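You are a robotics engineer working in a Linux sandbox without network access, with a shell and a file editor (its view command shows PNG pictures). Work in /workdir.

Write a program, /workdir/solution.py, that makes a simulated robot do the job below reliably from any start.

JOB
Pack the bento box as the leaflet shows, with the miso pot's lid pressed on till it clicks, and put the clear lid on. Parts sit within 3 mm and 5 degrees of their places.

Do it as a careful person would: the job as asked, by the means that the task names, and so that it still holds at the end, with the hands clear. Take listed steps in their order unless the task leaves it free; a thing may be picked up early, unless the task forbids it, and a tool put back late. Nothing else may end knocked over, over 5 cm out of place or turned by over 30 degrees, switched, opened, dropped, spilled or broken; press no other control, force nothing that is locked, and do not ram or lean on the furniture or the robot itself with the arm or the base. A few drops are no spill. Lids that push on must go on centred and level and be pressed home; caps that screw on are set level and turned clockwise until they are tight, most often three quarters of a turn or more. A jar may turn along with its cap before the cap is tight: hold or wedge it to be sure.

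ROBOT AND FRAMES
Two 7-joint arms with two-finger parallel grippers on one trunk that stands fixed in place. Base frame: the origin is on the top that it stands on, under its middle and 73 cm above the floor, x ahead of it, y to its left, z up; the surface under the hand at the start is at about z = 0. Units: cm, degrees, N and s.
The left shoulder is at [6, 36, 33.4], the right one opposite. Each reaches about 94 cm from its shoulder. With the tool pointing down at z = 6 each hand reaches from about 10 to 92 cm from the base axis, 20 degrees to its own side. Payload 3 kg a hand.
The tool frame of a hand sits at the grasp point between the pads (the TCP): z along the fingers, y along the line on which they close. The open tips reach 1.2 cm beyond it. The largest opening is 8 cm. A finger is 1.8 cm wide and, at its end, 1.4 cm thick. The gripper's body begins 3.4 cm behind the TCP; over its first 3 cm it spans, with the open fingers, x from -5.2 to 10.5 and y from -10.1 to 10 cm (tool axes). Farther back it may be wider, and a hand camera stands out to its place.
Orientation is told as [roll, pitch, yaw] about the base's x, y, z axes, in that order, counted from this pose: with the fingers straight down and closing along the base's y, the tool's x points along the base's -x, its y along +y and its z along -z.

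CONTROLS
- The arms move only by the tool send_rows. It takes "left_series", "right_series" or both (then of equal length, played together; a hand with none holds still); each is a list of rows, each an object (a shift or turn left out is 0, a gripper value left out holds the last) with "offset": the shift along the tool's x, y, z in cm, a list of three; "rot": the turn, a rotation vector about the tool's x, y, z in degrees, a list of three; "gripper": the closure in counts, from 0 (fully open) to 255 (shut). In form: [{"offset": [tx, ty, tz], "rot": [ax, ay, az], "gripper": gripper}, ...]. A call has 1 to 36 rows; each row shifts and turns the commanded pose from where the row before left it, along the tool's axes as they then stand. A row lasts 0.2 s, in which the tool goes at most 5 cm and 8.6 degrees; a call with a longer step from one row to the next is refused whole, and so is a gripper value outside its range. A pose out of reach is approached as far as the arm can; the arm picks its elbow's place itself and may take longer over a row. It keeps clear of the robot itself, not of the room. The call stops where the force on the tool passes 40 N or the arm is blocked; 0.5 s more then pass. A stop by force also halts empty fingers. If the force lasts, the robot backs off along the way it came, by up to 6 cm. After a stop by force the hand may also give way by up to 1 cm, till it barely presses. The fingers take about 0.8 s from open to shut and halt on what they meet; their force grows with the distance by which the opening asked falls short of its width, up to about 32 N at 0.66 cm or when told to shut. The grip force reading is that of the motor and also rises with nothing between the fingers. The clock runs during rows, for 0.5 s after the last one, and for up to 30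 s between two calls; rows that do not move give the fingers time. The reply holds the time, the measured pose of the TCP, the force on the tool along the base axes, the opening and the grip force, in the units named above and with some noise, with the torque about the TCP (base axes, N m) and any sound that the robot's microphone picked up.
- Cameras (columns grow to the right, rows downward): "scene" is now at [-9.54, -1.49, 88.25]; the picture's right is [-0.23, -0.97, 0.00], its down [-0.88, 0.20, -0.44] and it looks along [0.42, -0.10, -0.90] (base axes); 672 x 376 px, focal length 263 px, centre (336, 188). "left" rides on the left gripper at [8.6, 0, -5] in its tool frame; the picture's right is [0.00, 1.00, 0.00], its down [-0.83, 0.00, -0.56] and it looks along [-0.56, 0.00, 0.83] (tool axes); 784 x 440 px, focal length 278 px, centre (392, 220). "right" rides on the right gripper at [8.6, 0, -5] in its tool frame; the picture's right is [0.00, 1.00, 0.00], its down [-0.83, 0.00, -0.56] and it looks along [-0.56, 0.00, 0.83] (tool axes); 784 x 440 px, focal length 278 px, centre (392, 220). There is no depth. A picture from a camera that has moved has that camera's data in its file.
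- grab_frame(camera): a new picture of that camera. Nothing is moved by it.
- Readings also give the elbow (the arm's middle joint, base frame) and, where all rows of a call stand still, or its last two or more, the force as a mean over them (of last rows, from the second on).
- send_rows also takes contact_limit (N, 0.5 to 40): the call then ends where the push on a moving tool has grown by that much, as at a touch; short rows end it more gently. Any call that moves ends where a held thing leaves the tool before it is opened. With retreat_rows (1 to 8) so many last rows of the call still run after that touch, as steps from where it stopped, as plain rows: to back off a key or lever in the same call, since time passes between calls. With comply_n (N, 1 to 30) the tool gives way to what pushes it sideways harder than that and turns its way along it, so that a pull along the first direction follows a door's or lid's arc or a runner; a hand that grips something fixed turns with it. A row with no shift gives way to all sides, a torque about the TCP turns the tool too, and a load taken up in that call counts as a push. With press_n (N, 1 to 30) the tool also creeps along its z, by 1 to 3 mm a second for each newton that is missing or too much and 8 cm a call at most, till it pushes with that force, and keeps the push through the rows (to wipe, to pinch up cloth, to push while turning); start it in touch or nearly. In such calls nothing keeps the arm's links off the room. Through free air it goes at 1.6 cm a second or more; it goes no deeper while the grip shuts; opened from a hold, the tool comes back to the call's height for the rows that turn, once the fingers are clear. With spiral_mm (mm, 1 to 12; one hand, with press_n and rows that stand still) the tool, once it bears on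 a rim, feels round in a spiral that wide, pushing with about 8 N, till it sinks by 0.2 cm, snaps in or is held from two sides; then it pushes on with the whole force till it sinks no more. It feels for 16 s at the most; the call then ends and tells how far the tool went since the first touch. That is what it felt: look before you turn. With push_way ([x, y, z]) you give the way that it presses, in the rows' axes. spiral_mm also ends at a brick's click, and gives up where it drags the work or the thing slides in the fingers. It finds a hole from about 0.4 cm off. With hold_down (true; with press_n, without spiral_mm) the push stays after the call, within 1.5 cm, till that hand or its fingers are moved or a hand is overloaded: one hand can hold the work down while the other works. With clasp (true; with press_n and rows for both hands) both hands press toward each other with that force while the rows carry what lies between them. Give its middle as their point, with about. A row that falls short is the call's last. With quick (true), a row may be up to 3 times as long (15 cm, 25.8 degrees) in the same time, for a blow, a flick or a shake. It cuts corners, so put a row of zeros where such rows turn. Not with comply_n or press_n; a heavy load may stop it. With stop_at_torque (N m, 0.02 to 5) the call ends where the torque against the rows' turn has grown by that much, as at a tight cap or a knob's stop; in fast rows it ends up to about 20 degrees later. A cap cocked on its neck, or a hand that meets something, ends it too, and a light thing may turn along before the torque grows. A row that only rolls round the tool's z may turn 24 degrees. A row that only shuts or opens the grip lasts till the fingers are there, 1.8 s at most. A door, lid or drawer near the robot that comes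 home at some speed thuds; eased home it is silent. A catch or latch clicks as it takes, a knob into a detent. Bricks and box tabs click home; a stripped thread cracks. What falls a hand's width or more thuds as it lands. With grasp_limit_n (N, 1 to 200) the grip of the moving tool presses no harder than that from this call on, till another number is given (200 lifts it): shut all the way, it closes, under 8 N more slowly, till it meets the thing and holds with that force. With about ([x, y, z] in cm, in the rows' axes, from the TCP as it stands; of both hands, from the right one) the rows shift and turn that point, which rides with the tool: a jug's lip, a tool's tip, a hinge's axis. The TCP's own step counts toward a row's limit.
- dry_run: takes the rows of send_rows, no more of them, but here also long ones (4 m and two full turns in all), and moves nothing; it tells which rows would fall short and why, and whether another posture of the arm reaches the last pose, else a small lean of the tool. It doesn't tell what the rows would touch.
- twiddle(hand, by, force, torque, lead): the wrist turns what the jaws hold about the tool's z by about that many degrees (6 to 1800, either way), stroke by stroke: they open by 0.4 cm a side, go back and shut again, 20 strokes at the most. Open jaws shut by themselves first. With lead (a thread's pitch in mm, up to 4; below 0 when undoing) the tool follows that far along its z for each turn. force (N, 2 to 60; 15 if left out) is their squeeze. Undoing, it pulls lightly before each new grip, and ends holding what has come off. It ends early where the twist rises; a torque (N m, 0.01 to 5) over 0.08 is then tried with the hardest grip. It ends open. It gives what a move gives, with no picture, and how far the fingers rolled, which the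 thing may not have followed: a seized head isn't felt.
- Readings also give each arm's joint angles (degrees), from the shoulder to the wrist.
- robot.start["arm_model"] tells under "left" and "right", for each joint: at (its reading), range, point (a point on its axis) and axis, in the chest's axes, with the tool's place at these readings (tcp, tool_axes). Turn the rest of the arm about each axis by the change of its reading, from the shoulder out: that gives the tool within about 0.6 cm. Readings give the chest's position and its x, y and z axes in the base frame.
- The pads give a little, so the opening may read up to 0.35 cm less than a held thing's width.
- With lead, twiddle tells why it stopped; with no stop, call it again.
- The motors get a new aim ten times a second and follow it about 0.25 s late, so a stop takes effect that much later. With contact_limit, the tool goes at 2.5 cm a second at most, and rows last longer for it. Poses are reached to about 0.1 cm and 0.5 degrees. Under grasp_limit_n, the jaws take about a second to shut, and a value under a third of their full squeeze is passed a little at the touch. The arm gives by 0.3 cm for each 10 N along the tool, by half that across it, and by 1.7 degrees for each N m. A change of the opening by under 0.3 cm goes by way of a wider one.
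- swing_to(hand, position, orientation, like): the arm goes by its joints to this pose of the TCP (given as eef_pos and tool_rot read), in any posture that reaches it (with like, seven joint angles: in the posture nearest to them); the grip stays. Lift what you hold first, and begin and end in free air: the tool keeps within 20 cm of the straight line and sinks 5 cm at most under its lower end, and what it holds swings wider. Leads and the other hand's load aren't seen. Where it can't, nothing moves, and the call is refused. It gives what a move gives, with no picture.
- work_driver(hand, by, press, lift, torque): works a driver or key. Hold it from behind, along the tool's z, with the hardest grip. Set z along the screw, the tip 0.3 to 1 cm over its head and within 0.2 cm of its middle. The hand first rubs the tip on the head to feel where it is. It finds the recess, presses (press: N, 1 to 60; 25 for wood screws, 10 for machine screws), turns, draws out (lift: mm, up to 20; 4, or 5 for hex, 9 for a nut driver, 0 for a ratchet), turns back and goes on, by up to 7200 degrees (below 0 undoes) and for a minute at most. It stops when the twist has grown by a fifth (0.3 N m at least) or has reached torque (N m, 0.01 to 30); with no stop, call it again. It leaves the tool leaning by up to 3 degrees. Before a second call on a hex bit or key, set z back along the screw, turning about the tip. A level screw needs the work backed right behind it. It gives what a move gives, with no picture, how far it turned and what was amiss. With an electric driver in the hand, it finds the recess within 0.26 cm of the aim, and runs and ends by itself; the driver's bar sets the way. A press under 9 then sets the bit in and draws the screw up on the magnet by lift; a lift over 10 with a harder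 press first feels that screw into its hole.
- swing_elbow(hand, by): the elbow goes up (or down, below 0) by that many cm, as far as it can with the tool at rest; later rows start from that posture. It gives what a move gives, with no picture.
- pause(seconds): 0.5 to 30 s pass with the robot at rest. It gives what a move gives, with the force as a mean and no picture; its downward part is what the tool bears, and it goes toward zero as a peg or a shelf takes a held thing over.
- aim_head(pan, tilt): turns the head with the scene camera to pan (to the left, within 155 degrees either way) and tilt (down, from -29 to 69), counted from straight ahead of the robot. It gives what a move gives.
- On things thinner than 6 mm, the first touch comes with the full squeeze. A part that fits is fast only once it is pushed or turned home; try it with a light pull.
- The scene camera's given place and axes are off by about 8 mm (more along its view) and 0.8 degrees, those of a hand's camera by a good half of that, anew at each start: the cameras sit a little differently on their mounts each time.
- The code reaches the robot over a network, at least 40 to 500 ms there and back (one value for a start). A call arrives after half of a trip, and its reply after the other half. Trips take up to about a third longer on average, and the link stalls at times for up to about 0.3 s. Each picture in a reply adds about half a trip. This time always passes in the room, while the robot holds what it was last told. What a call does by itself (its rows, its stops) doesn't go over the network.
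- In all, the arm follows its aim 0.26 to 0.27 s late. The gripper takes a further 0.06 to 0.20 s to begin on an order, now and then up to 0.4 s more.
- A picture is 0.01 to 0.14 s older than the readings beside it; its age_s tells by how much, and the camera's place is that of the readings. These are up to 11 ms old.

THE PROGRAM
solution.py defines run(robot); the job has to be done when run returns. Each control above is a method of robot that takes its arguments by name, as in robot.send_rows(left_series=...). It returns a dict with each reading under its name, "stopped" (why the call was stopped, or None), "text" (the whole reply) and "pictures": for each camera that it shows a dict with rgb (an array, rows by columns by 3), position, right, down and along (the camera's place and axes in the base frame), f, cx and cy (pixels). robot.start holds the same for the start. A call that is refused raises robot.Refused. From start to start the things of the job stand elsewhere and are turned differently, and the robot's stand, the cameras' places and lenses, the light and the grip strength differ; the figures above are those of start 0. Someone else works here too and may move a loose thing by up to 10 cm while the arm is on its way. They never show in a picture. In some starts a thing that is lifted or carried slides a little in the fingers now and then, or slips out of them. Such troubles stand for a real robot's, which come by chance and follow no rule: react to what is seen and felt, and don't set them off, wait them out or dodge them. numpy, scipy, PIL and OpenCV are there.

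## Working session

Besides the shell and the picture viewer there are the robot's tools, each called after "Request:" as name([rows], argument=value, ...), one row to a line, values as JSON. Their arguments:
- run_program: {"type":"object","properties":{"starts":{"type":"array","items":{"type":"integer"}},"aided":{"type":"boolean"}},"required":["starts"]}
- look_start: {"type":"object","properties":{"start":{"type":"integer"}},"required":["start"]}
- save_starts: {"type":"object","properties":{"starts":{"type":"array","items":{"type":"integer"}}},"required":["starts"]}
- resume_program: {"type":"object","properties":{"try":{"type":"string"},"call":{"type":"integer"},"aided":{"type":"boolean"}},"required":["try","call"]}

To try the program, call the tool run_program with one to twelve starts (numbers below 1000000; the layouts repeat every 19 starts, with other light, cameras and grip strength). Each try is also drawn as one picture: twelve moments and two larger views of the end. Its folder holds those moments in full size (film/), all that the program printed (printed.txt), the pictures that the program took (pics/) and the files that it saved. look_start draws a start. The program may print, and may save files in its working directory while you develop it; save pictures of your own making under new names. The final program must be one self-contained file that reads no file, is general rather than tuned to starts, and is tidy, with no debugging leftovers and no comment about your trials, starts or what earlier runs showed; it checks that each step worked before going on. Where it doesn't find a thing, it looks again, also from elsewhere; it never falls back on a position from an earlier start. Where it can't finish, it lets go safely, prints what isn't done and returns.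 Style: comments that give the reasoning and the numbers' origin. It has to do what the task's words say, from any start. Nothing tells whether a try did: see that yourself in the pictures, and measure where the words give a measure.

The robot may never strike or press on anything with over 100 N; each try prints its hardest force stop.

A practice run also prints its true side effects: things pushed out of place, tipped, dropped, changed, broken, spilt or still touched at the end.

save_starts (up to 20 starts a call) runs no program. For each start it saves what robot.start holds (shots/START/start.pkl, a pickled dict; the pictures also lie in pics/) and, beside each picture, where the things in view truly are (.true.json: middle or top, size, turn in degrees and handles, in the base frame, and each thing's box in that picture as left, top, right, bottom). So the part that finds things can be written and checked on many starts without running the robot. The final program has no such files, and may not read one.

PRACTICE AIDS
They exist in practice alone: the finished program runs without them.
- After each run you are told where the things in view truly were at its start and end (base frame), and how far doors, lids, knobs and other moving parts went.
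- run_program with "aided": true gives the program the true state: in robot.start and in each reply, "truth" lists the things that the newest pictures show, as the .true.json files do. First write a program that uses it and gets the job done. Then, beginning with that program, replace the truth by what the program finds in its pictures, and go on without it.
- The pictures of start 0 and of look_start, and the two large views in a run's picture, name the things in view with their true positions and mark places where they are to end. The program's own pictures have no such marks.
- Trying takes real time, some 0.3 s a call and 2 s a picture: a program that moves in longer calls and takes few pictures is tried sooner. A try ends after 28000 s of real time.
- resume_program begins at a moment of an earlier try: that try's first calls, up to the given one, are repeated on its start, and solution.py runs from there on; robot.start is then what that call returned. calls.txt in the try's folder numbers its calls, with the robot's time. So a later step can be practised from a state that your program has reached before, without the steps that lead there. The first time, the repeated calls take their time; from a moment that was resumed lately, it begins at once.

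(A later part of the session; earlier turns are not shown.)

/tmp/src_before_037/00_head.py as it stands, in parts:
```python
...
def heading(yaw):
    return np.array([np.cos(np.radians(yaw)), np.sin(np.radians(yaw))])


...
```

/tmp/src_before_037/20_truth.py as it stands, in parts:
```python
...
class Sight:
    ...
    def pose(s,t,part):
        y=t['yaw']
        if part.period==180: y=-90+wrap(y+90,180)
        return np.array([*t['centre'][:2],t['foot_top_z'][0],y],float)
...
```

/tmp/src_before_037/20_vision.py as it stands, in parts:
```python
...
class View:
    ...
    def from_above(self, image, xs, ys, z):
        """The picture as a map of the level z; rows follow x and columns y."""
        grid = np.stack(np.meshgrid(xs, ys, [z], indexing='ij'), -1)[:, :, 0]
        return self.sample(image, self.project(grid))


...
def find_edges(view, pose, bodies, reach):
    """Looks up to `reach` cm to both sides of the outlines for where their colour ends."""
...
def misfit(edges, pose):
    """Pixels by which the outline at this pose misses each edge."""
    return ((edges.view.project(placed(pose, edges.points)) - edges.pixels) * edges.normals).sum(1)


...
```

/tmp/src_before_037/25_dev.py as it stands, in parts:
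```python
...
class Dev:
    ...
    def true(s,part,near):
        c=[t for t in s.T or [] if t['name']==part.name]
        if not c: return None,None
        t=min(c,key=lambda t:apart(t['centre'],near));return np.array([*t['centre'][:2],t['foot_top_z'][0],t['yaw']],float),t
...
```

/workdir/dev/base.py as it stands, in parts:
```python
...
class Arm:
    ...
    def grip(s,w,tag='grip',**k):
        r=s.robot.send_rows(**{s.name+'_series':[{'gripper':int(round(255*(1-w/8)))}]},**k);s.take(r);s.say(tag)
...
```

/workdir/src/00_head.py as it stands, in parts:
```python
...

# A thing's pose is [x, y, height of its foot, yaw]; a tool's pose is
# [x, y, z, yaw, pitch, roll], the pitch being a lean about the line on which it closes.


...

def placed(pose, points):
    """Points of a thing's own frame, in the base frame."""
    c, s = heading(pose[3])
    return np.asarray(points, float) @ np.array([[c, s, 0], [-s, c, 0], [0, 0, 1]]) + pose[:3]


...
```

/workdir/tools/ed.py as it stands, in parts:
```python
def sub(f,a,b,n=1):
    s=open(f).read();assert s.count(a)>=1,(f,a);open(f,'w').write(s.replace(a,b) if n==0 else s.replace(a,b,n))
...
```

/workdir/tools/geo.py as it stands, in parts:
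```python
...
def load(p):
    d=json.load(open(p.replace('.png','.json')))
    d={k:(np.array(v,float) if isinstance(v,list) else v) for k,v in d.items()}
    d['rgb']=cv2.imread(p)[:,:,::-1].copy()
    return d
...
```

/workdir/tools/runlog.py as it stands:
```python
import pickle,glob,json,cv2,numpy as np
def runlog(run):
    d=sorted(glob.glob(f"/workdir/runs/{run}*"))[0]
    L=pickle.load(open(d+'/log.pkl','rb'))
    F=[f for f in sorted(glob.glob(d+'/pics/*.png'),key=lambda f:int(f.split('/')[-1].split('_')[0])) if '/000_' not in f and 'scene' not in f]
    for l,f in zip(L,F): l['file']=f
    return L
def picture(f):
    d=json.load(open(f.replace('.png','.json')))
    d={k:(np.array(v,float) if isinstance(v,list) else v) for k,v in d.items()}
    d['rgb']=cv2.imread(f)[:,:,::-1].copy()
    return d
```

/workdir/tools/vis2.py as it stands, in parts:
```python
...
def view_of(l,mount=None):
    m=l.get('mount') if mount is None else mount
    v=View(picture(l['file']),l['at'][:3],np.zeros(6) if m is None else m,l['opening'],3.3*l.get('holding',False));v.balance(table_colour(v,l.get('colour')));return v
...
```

View /workdir/runs/036_start14/film.png

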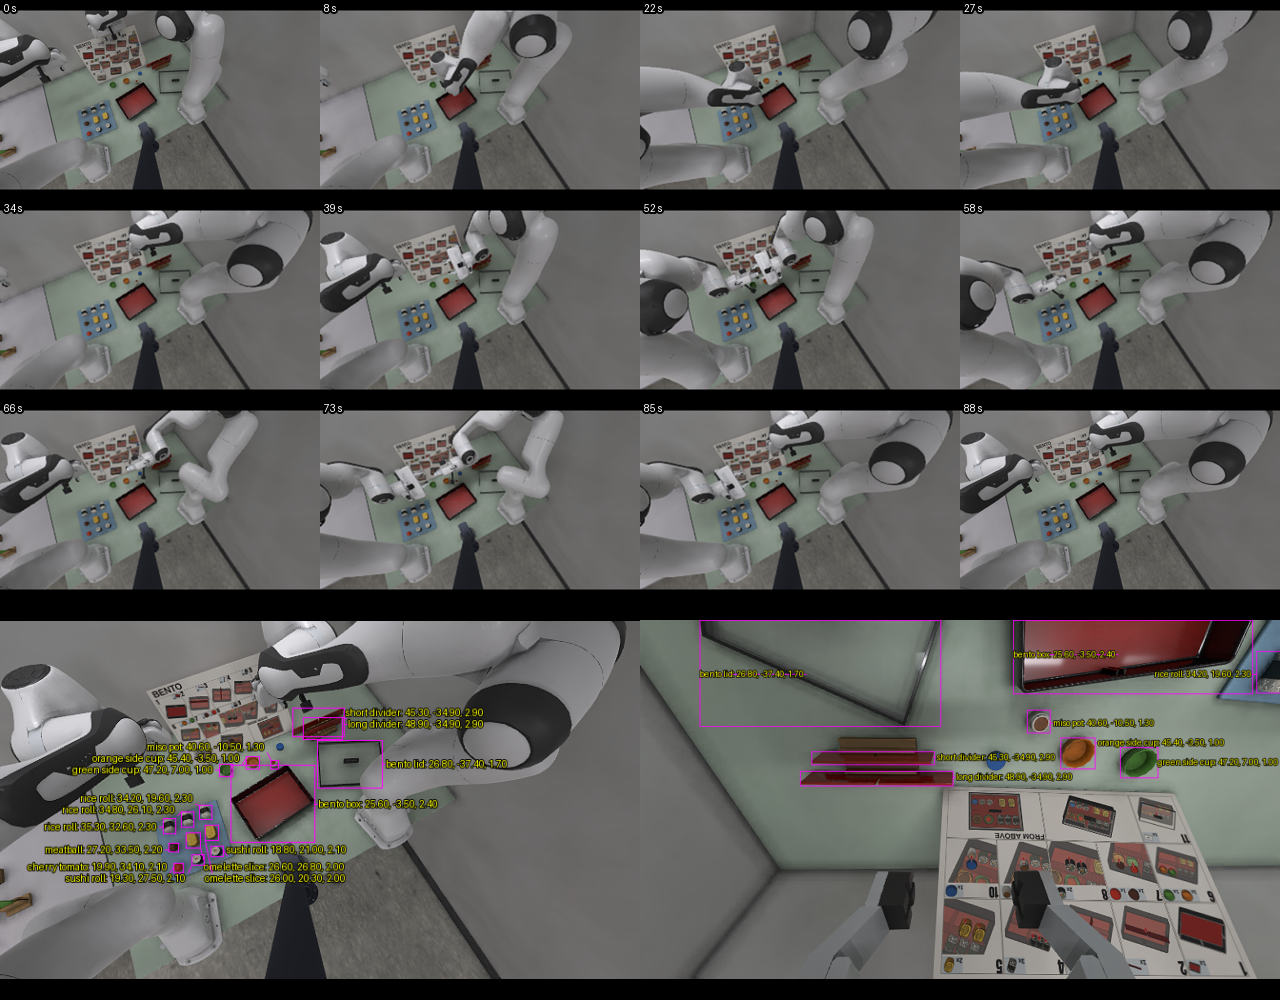

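```bash
cd /workdir; ls runs | tr '\n' ' '; echo; for f in runs/0[2-3]*/notes.txt; do awk -v f=$f '/^BRING/{b=$0} /LOST/{split(b,a," "); print f, a[2],a[3], $0; getline; while((getline l)>0){ if(l ~ /FIND/){print "      ", l; break}}}' $f; done | cut -c1-200 | head -120
```

```text
003_start0 004_start0 005_start0 006_start0 007_start0 008_start0 009_start17 010_start10 011_start2 012_start3 013_start10 013_start13 013_start15 013_start17 014_start15 014_start3 015_start1 015_start15 016_start1 017_start1 017_start15 017_start3 017_start7 018_start1 018_start10 018_start15 018_start3 018_start4 018_start7 019_start4 020_start15 020_start4 021_start0 021_start2 021_start5 021_start6 021_start8 021_start9 022_start0 022_start2 022_start5 022_start6 022_start8 022_start9 023_start0 023_start13 023_start17 023_start3 023_start7 023_start9 024_start10 024_start11 024_start12 024_start13 024_start14 024_start16 024_start18 024_start7 026_start12 026_start13 026_start14 027_start12 027_start14 028_start11 028_start12 029_start12 029_start18 030_start12 030_start18 031_start11 031_start18 032_start18 033_start19 033_start20 033_start21 033_start22 033_start23 033_start24 033_start25 033_start31 034_start21 034_start24 034_start25 034_start27 035_start24 035_start26 035_start27 035_start28 035_start29 035_start30 035_start32 035_start33 035_start34 035_start35 035_start36 035_start37 036_start14 037_start100 
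runs/021_start0/notes.txt green side    LOST [38.58 -3.32  8.93 90.7   0.1  -0.2 ] 2.99
          FIND green side cup [ 43.57   8.79   0.   -90.  ] 0.979141 err [ 0.17 -0.11  0.    0.  ]
runs/021_start2/notes.txt sushi roll    LOST [22.02  7.03  8.6  91.3  -0.3   0.  ] 1.37
          FIND sushi roll [ 18.01  18.18   0.8  -76.95] 0.97 err [-0.09  0.08  0.   -0.95]
runs/021_start2/notes.txt sushi roll    LOST [ 20.62  10.74   8.39 100.5   -0.5    0.  ] 1.44
          FIND sushi roll [ 22.21   3.06   0.5  -90.  ] 0.00 err [-4.49 10.26  0.   -3.  ]
runs/021_start5/notes.txt sushi roll    LOST [20.08  7.98  8.6  90.2  -0.6  -0.3 ] 1.34
          FIND sushi roll [ 20.09   8.     0.8  -83.89] 0.00 err [12.99 -8.9   1.4  -1.89] tilt 90
runs/021_start6/notes.txt pot lid    LOST [ 26.27 -11.05   8.5   94.8   -0.4    0.  ] 0.01
          FIND pot lid [ 26.18 -10.61   2.5  -90.  ] 0.43761423
runs/021_start6/notes.txt pot lid    LOST [ 26.13 -11.24   8.52  94.6    0.    -0.3 ] 0.02
          FIND pot lid [ 28.21 -11.69   0.5  -90.  ] 0.06745772
runs/022_start6/notes.txt pot lid    LOST [ 26.78 -11.32   8.43  93.7   -0.2   -0.2 ] 0.03
          FIND pot lid [ 26.08  -7.07   0.5  -90.  ] 0.48289332
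runs/023_start17/notes.txt miso pot    LOST [ 19.43 -23.15   8.36 -91.6    0.3    0.1 ] 1.04
          FIND miso pot [ 23.12 -19.38   0.5  -90.  ] 0.9832758 err [-0.08  0.02  0.    0.  ]
runs/023_start9/notes.txt pot lid    LOST [ 41.37 -15.56   7.48 -28.8   -0.7    0.1 ] 0.00
          FIND pot lid [ 46.91 -16.92   0.   -90.  ] 0.999981
runs/024_start13/notes.txt rice roll    LOST [32.21 15.41  9.45 88.6   0.2  -0.2 ] 3.14
          FIND rice roll [ 32.95  21.62   0.8  -94.85] 1 err [0.05 0.02 0.   0.15]
runs/024_start14/notes.txt sushi roll    LOST [ 30.41   9.67   8.25 -82.4    0.3   -0.2 ] 1.30
          FIND sushi roll [ 25.2   12.     0.   -79.06] 1.00 err [ 0.   -0.    0.    2.94] tilt 180
runs/033_start20/notes.txt rice roll    LOST [33.88 16.67  9.33 91.5  -0.2  -0.2 ] 3.20
          FIND rice roll [ 34.    16.28   0.8  -92.52] 1 err [-0.    0.08  0.   -0.52]
runs/033_start23/notes.txt omelette slice    LOST [29.01 15.67  8.96 73.9   0.    0.  ] 3.14
          FIND omelette slice [  30.11   22.16    0.8  -111.12] 0.7735706 err [0.01 0.06 0.   0.88]
runs/033_start31/notes.txt meatball [    LOST [ 31.48  11.35   8.84 110.9    0.2   -0.3 ] 1.40
          FIND meatball [ 30.43  17.25   0.8  -90.  ] 1 err [-0.07  0.05  0.    0.  ]
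runs/035_start24/notes.txt long divider    LOST [ 51.09 -34.82   8.07  99.     0.    -0.1 ] 0.00
          FIND long divider [ 51.07 -34.79   1.   -81.03] 0.79271793 err [-0.03  0.11  0.   -0.03]
runs/035_start24/notes.txt bento lid    LOST [  28.    -16.98   12.18 -178.8     0.2     0.4 ] 0.02
          FIND bento lid [ 28.   -16.98   0.   -77.6 ] 0.00 err [-0.6   6.42  0.    6.4 ] tilt 12
runs/035_start27/notes.txt miso pot    LOST [ 48.65 -10.52   6.9    0.2    0.1    0.  ] 0.95
          FIND miso pot [ 68.95 -12.94   0.   -90.  ] 0.504702 err [19.85 -3.74  0.4   0.  ] tilt 90
runs/035_start30/notes.txt green side    LOST [42.84  0.51  8.65 30.    0.    0.  ] 3.33
          FIND green side cup [ 42.87   4.66   0.   -90.  ] 0.9629318 err [0.07 0.06 0.   0.  ]
runs/035_start33/notes.txt long divider    LOST [16.02 -2.41  9.55 97.2   0.2  -0.2 ] 8.00
          FIND long divider [ 23.78  -3.67   0.5  -82.96] 0.19924562 err [-13.72  18.83   0.5   81.04] tilt 86
runs/035_start34/notes.txt rice roll    LOST [42.56 19.03  9.43 91.1  -0.4   0.  ] 2.33
          FIND rice roll [ 42.41  19.17   0.8  -88.27] 1 err [ 0.01 -0.03  0.   -0.27]
runs/035_start34/notes.txt omelette slice    LOST [30.74 14.07  9.03 89.   -0.3   0.1 ] 2.38
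          FIND omelette slice [ 32.54  20.15   0.8  -89.86] 0.6923077 err [-0.06  0.05  0.    0.14]
runs/035_start35/notes.txt orange side    LOST [ 35.62 -11.28   4.11  94.8    0.5   -0.1 ] 3.08
          FIND orange side cup [ 35.55 -11.34   0.5  -90.  ] 0.93799525 err [ 0.05 -0.04  0.    0.  ]
runs/035_start36/notes.txt rice roll    LOST [31.07 14.04  9.28 77.   -0.1   0.  ] 3.27
          FIND rice roll [  31.75   13.94    0.8  -103.83] 1 err [ 0.05  0.04  0.   -0.83]
runs/035_start36/notes.txt bento lid    LOST [ 30.54 -45.08   8.61   0.3   15.     0.  ] 0.00
          FIND bento lid [ 30.27 -45.21   0.   -89.67] 0.73 err [-0.03 -0.01  0.    0.33]
```

```bash
cd /workdir; cat tools/vis2.py; cat tools/ed.py; cat tools/sum.sh tools/brief.sh; ls runs/035_start27; ls runs/035_start27/pics | head -8; ls shots | head -30; python3 - <<'E'
import json
t=json.load(open('/workdir/shots/0/pics/000_scene.true.json'))
print(type(t), t.keys() if isinstance(t,dict) else '')
print(json.dumps(t)[:900])
E
```

```text
exec(open('/workdir/tools/vis.py').read())
def view_of(l,mount=None):
    m=l.get('mount') if mount is None else mount
    v=View(picture(l['file']),l['at'][:3],np.zeros(6) if m is None else m,l['opening'],3.3*l.get('holding',False));v.balance(table_colour(v,l.get('colour')));return v
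def truth_of(l,name): return [tpose(t) for t in l['truth'] if t['name']==name]
def sub(f,a,b,n=1):
    s=open(f).read();assert s.count(a)>=1,(f,a);open(f,'w').write(s.replace(a,b) if n==0 else s.replace(a,b,n))
def between(f,a,b,new):
    s=open(f).read();i=s.index(a);j=s.index(b,i) if b else len(s);open(f,'w').write(s[:i]+new+s[j:])
H,A,V,J,D=['/workdir/src/%s.py'%n for n in ('00_head','10_arm','20_vision','30_job','25_dev')]
#!/bin/bash
# one-screen summary of a batch: events and worst true errors at the review
for d in /workdir/runs/$1_start*; do echo "== $(basename $d) $(cat $d/printed.txt 2>/dev/null | head -3)"
python3 - $d <<'P'
import sys,re,numpy as np
N=open(sys.argv[1]+'/notes.txt').read().split('\n');part='';ev=[];rev=False;res=[]
for n in N:
    if n.startswith('BRING'): part=n[6:].split(' [')[0];side=re.search(r'(left|right)',n)[1][0];ev.append((part,side,[]))
    if n.startswith('REVIEW'): rev=True;res=[];ev.append(('REVIEW','',[]))
    for k in ('LOST','MISSED','BLOCKED','PUT BACK','NO NUDGE','NUDGE','PINCH','FIND','lid touch','aside 0.','aside -','   no ','passed its limit','RIGHTING'):
        if k in n and ev: ev[-1][2].append(k.strip());break
    m=re.match(r'RESULT (.+?) (\[.*)?true \[(.*?)\] tilt (\d+)',n)
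    if m and rev: v=[float(x) for x in m[3].split()];res.append((m[1],round(float(np.hypot(*v[:2])),2),abs(v[3]),int(m[4])))
print('  ','; '.join('%s(%s) %s'%(p,s,','.join(e)) for p,s,e in ev if e and e!=['lid touch']))
if res: print('   worst',sorted(res,key=lambda r:-r[1])[:3],'turn',max(r[2] for r in res),'tilt',max(r[3] for r in res))
P
done
#!/bin/bash
for r in "$@"; do echo "== $r"; grep -E "RESULT|REVIEW|MISSED|BLOCKED|LOST|calibrated|PUT BACK|NUDGE|FIND|heard" $r/notes.txt | cut -c1-170; done
calls.txt
film
film.png
log.pkl
notes.txt
pics
printed.txt
solution.py
trace.txt
000_left.json
000_left.png
000_right.json
000_right.png
000_scene.json
000_scene.png
006_right.json
006_right.png
0
1
10
11
12
13
14
15
16
17
18
19
2
20
21
22
23
24
25
26
27
28
29
3
30
31
32
33
34
35
<class 'dict'> dict_keys(['time_s', 'things'])
{"time_s": 0.0, "things": [{"name": "bento box", "centre": [30.8, -8.9, 2.4], "size": [24.4, 18.4, 4.8], "yaw": -89.0, "tilt": 0, "foot_top_z": [0.0, 4.8], "box": [292, 157, 369, 220]}, {"name": "long divider", "centre": [47.5, -44.8, 2.9], "size": [23.4, 0.4, 3.8], "yaw": -118.0, "tilt": 0, "foot_top_z": [1.0, 4.8], "box": [379, 124, 439, 143]}, {"name": "short divider", "centre": [44.4, -43.1, 2.9], "size": [17.4, 0.4, 3.8], "yaw": -118.0, "tilt": 0, "foot_top_z": [1.0, 4.8], "box": [384, 132, 430, 149]}, {"name": "rice roll", "centre": [29.2, 25.2, 2.3], "size": [3.0, 5.0, 3.0], "yaw": -84.0, "tilt": 0, "foot_top_z": [0.8, 3.8], "box": [230, 203, 241, 219]}, {"name": "rice roll", "centre": [29.9, 18.7, 2.3], "size": [3.0, 5.0, 3.0], "yaw": -84.0, "tilt": 0, "foot_top_z": [0.8, 3.8], "box": [248, 198, 259, 213]}, {"name": "rice roll", "centre": [30.7, 12.2, 2.3], "size": [3.0, 5.0, 3.0
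```

```bash
cd /workdir; cat tools/vis.py; python3 - <<'E'
exec(open('/workdir/tools/vis2.py').read())
ims=[]
for r in ('035_start24','035_start27','035_start29','035_start32','035_start35','035_start37'):
    L=runlog(r)
    l=[x for x in L if x['tag']=='survey'][0]
    im=picture(l['file'])['rgb']
    ims.append(cv2.resize(im,(588,330)))
    print(r,l['at'].round(1),l['box'])
im=np.vstack([np.hstack(ims[i:i+2]) for i in (0,2,4)])
cv2.imwrite('view/a.png',im[...,::-1])
E
```

```text
import sys,time;sys.path.insert(0,'/workdir/tools')
for f in ('00_head','10_arm','20_vision'): exec(open(f'/workdir/src/{f}.py').read())
from runlog import *;from mont import mont
np.set_printoptions(suppress=True,precision=2,linewidth=200)
PARTS={p.name:p for p in LOOKS}
def tpose(t):
    p=PARTS[t['name']];y=t['yaw']
    if p.period==180: y=-90+wrap(y+90,180)
    return np.array([*t['centre'][:2],t['foot_top_z'][0],y],float)
def load(run,verbose=False):
    L=runlog(run);tab={};M={}
    for l in L:
        v=View(picture(l['file']),np.zeros(6),l['opening']);tab[l['side']]=table_colour(v,tab.get(l['side']));v.balance(tab[l['side']]);l['view']=v
    for side in tab:
        C=[l for l in L if l['side']==side and l['tag']=='calib'][:5]
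        box=[tpose(t) for t in C[0]['truth'] if t['name']=='bento box'][0]
        t0=time.time();m,b,q=calibrate([l['view'] for l in C],box)
        if verbose: print(run,side,'mount',m,'box err',b-box,'q %.2f'%q,'t %.1f'%(time.time()-t0),tab[side])
        for l in L:
            if l['side']==side: l['view'].remount(m);l['box']=b
    return L
def show(v,items,crop=None,scale=1):
    im=np.clip(v.rgb*200*(0.6+0.4*v.clear[...,None]),0,255).astype(np.uint8)[:,:,::-1]
    im=cv2.resize(im,None,fx=scale,fy=scale,interpolation=cv2.INTER_CUBIC)
    for part,pose in items:
        for paint,body in LOOKS[part].bodies:
            P,_=outline(v,pose,body)
            for u in (v.project(placed(pose,P))+.5)*scale-.5: cv2.circle(im,tuple(np.round(u).astype(int)),0,(0,255,255),-1)
        e=find_edges(v,pose,LOOKS[part].bodies,0.15)
        for u in (e.pixels+.5)*scale-.5: cv2.circle(im,tuple(np.round(u).astype(int)),0,(255,0,255),-1)
    if crop is not None:
        u=((v.project(crop[0][:3]+[0,0,1.3])+.5)*scale).astype(int);h=crop[1]
        im=cv2.copyMakeBorder(im,h,h,h,h,0)[u[1]:u[1]+2*h,u[0]:u[0]+2*h]
    return im[::-1,::-1].copy()
RUNS=('012','013_start15','013_start13','013_start17','013_start10')
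def joined(first,second):
    A=load(first);B=load(second);out=[]
    for side in ('right',):
        C=[l for l in A if l['side']==side and l['tag']=='calib'];box=[tpose(t) for t in C[0]['truth'] if t['name']=='bento box'][0]
        m,b,q=calibrate([l['view'] for l in C],box)
        for l in A+B:
            if l['side']==side and l['tag']!='early': l['view'].remount(m);l['box']=b;out.append(l)
    return out
035_start24 [42.4 -4.8 31.   0.  34.1 -0.1] [ 26.11  -3.82   0.   -97.89]
035_start27 [42.3 -4.9 31.   0.  34.2 -0.2] [ 27.59  -3.35   0.   -87.88]
035_start29 [42.3 -5.  31.1  0.  34.1 -0.2] [ 28.98   5.68   0.   -82.38]
035_start32 [42.3 -5.1 31.   0.  34.  -0.1] [ 25.65  -3.93   0.   -82.31]
035_start35 [42.3 -5.1 31.  -0.3 34.2 -0.2] [ 30.03  -3.33   0.   -85.4 ]
035_start37 [42.3 -5.  31.   0.  34.1  0.1] [ 28.21  -4.78   0.   -86.42]
```

View /workdir/view/a.png

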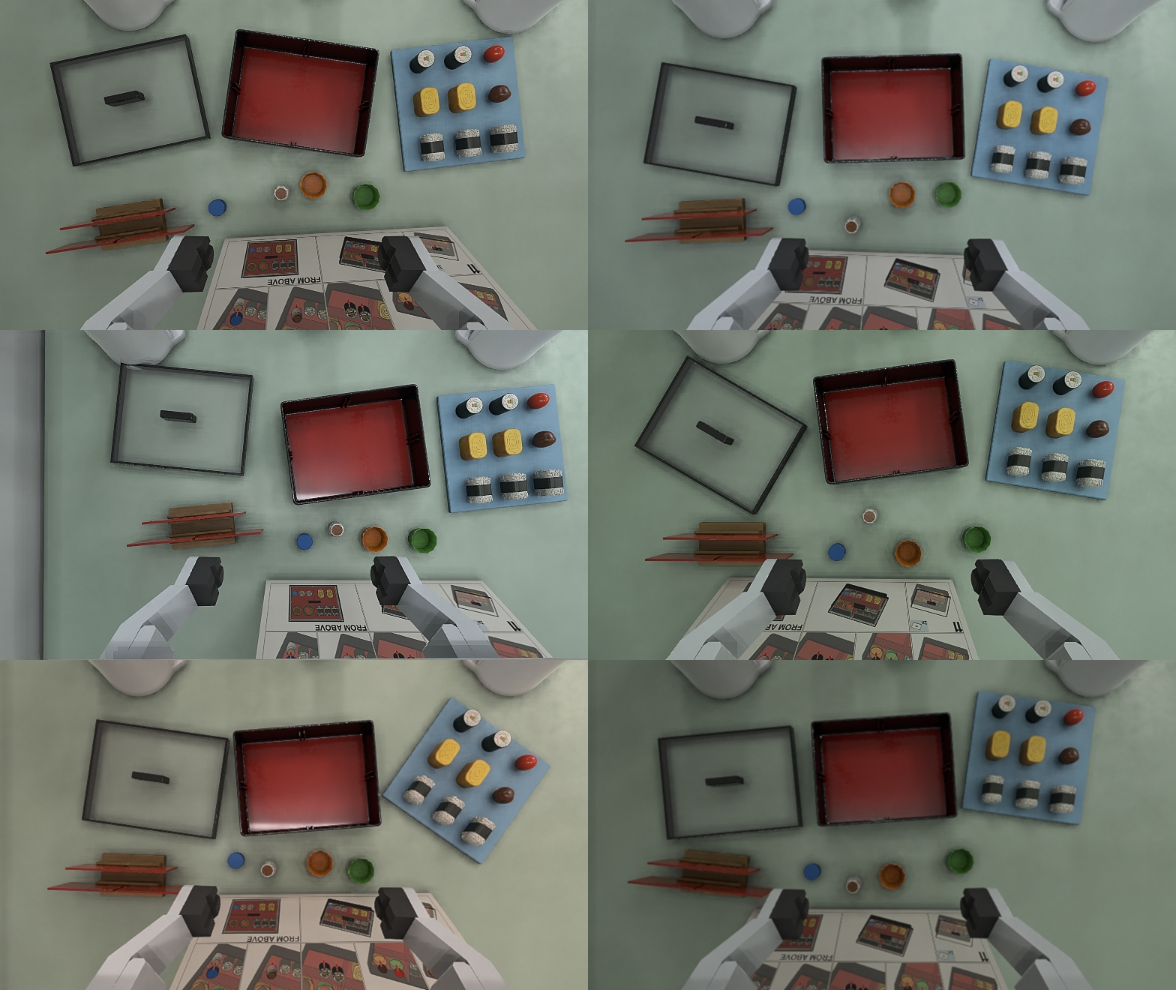

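```bash
cd /workdir; python3 - <<'E'
exec(open('/workdir/tools/vis2.py').read())
ims=[]
for r in ('035_start24','035_start29','035_start35'):
    L=runlog(r)
    S=[x for x in L if x['tag']=='survey'][:3]
    xs,ys=np.arange(20,80,0.25),np.arange(-55,45,0.25)
    row=[]
    for l in S:
        v=view_of(l)
        m=v.from_above(v.rgb*v.clear[...,None],xs,ys,0)
        row.append(np.clip(m*200,0,255).astype(np.uint8)[::-1,::-1,::-1])
        print(r,v.position)
    ims.append(np.hstack(row))
cv2.imwrite('view/a.png',np.vstack(ims))
E
```

```text
035_start24 [37.87 -4.98 39.78]
035_start24 [ 39.86 -33.01  33.86]
035_start24 [30.61 20.24 33.63]
035_start29 [37.96 -5.16 41.21]
035_start29 [ 39.95 -33.15  35.09]
035_start29 [30.81 19.73 35.16]
035_start35 [38.07 -5.19 40.61]
035_start35 [ 40.09 -33.28  34.51]
035_start35 [30.95 19.99 34.35]
```

View /workdir/view/a.png

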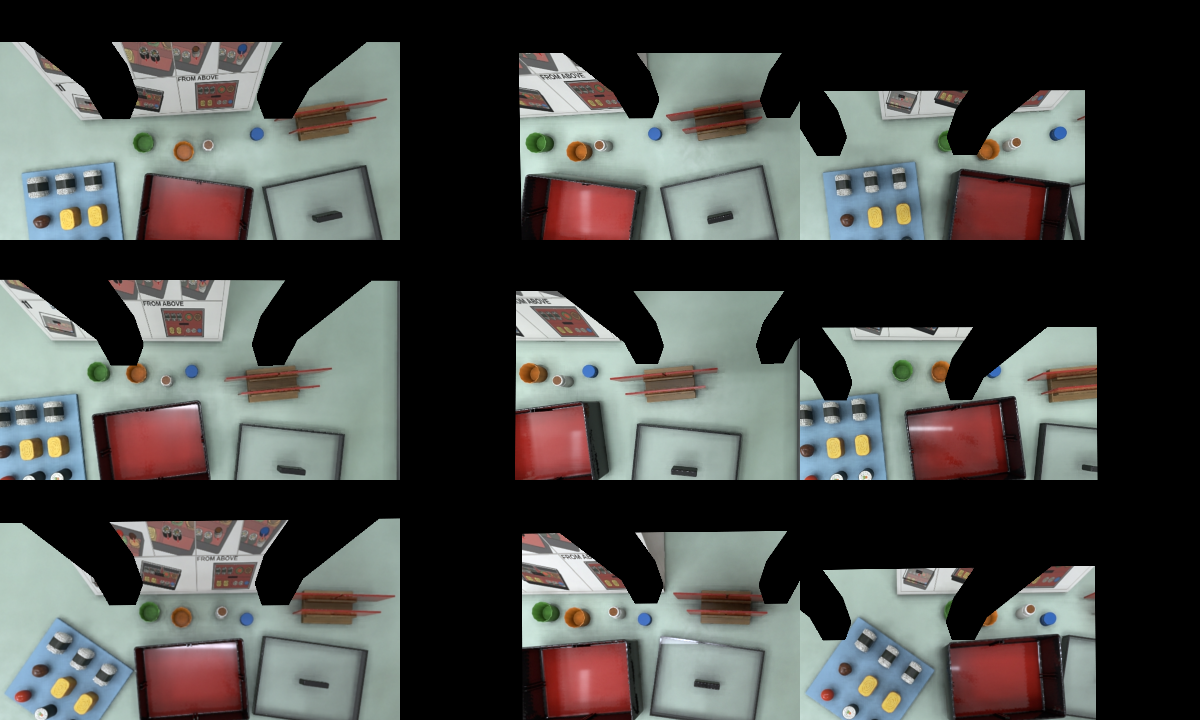

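```bash
cd /workdir; python3 - <<'E'
exec(open('/workdir/tools/ed.py').read())
sub(H,'''# A thing's pose is [x, y, height of its foot, yaw]; a tool's pose is
# [x, y, z, yaw, pitch, roll], the pitch being a lean about the line on which it closes.
''','''# An upright thing's pose is [x, y, height of its foot, yaw]. That of a tumbled thing or of a
# tool is [x, y, z, yaw, pitch, roll]; a tool's pitch is a lean about the line on which it closes.
''')
sub(H,'''def placed(pose, points):
    """Points of a thing's own frame, in the base frame."""
    c, s = heading(pose[3])
    return np.asarray(points, float) @ np.array([[c, s, 0], [-s, c, 0], [0, 0, 1]]) + pose[:3]
''','''def attitude(pose):
    return Rotation.from_euler('ZYX', np.append(pose[3:], [0, 0])[:3], degrees=True)


def placed(pose, points):
    """Points of a thing's own frame, in the base frame."""
    return np.asarray(points, float) @ attitude(pose).as_matrix().T + pose[:3]


def frame(pose):
    """A pose as a 4 x 4 matrix. A tool's frame is then that of an upright thing in its grip."""
    return np.block([[attitude(pose).as_matrix(), np.c_[pose[:3]]], [0, 0, 0, 1]])


def pose_of(matrix):
    return np.append(matrix[:3, 3], Rotation.from_matrix(matrix[:3, :3]).as_euler('ZYX', degrees=True))


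def tilt(pose):
    return np.degrees(np.arccos(np.clip(frame(pose)[2, 2], -1, 1)))
''')
E
python3 - <<'E'
exec(open('/workdir/tools/vis2.py').read())
ims=[]
for r,x0,y0,yaw in (('035_start24',51.2,4,3.3),('035_start29',55,11.2,0),('035_start35',51.5,1,0)):
    L=runlog(r)
    S=[view_of(x) for x in L if x['tag']=='survey'][:3]
    def body(w): return np.array([[0,y,z] for y in np.linspace(-w/2,w/2,2) for z in np.linspace(0,29,30)]+[[0.01,y,0] for y in np.linspace(-w/2,w/2,30)])
    best=None
    for lean in (15,22,30,38):
        x=np.array([x0,y0,0,yaw,lean,42.5])
        for reach in (2,1.2,0.6,0.3,0.2):
            w0=x[5]
            E=[find_edges(v,np.r_[x[:5],0],[('grey',body(w0))],reach) for v in S]
            def res(p):
                return np.concatenate([misfit(e._replace(points=e.points*[1,p[5]/w0,1]),np.r_[p[:5],0]) for e in E]+[[(p[2])*3]])
            x=least_squares(res,x,loss='cauchy',f_scale=1).x
        n=(np.abs(res(x))<1).sum()
        print(r,lean,x,n)
E
```

```text
035_start24 15 [50.91  3.26  0.43  3.34 29.88 42.09] 401
035_start24 22 [50.91  3.26  0.44  3.33 29.91 42.08] 393
035_start24 30 [50.91  3.26  0.44  3.33 29.91 42.08] 371
035_start24 38 [50.91  3.26  0.44  3.34 29.91 42.08] 407
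035_start29 15 [54.5  10.47  0.49 -0.2  29.65 42.03] 308
035_start29 22 [54.49 10.47  0.5  -0.19 29.68 42.02] 313
035_start29 30 [54.49 10.46  0.5  -0.2  29.68 42.01] 330
035_start29 38 [54.49 10.46  0.5  -0.2  29.61 42.01] 337
035_start35 15 [51.3  -0.45  0.47  0.85 29.06 42.11] 326
035_start35 22 [51.3  -0.45  0.47  0.85 29.04 42.1 ] 317
035_start35 30 [51.29 -0.45  0.48  0.85 29.11 42.1 ] 329
035_start35 38 [51.3  -0.45  0.47  0.85 29.05 42.1 ] 326
```

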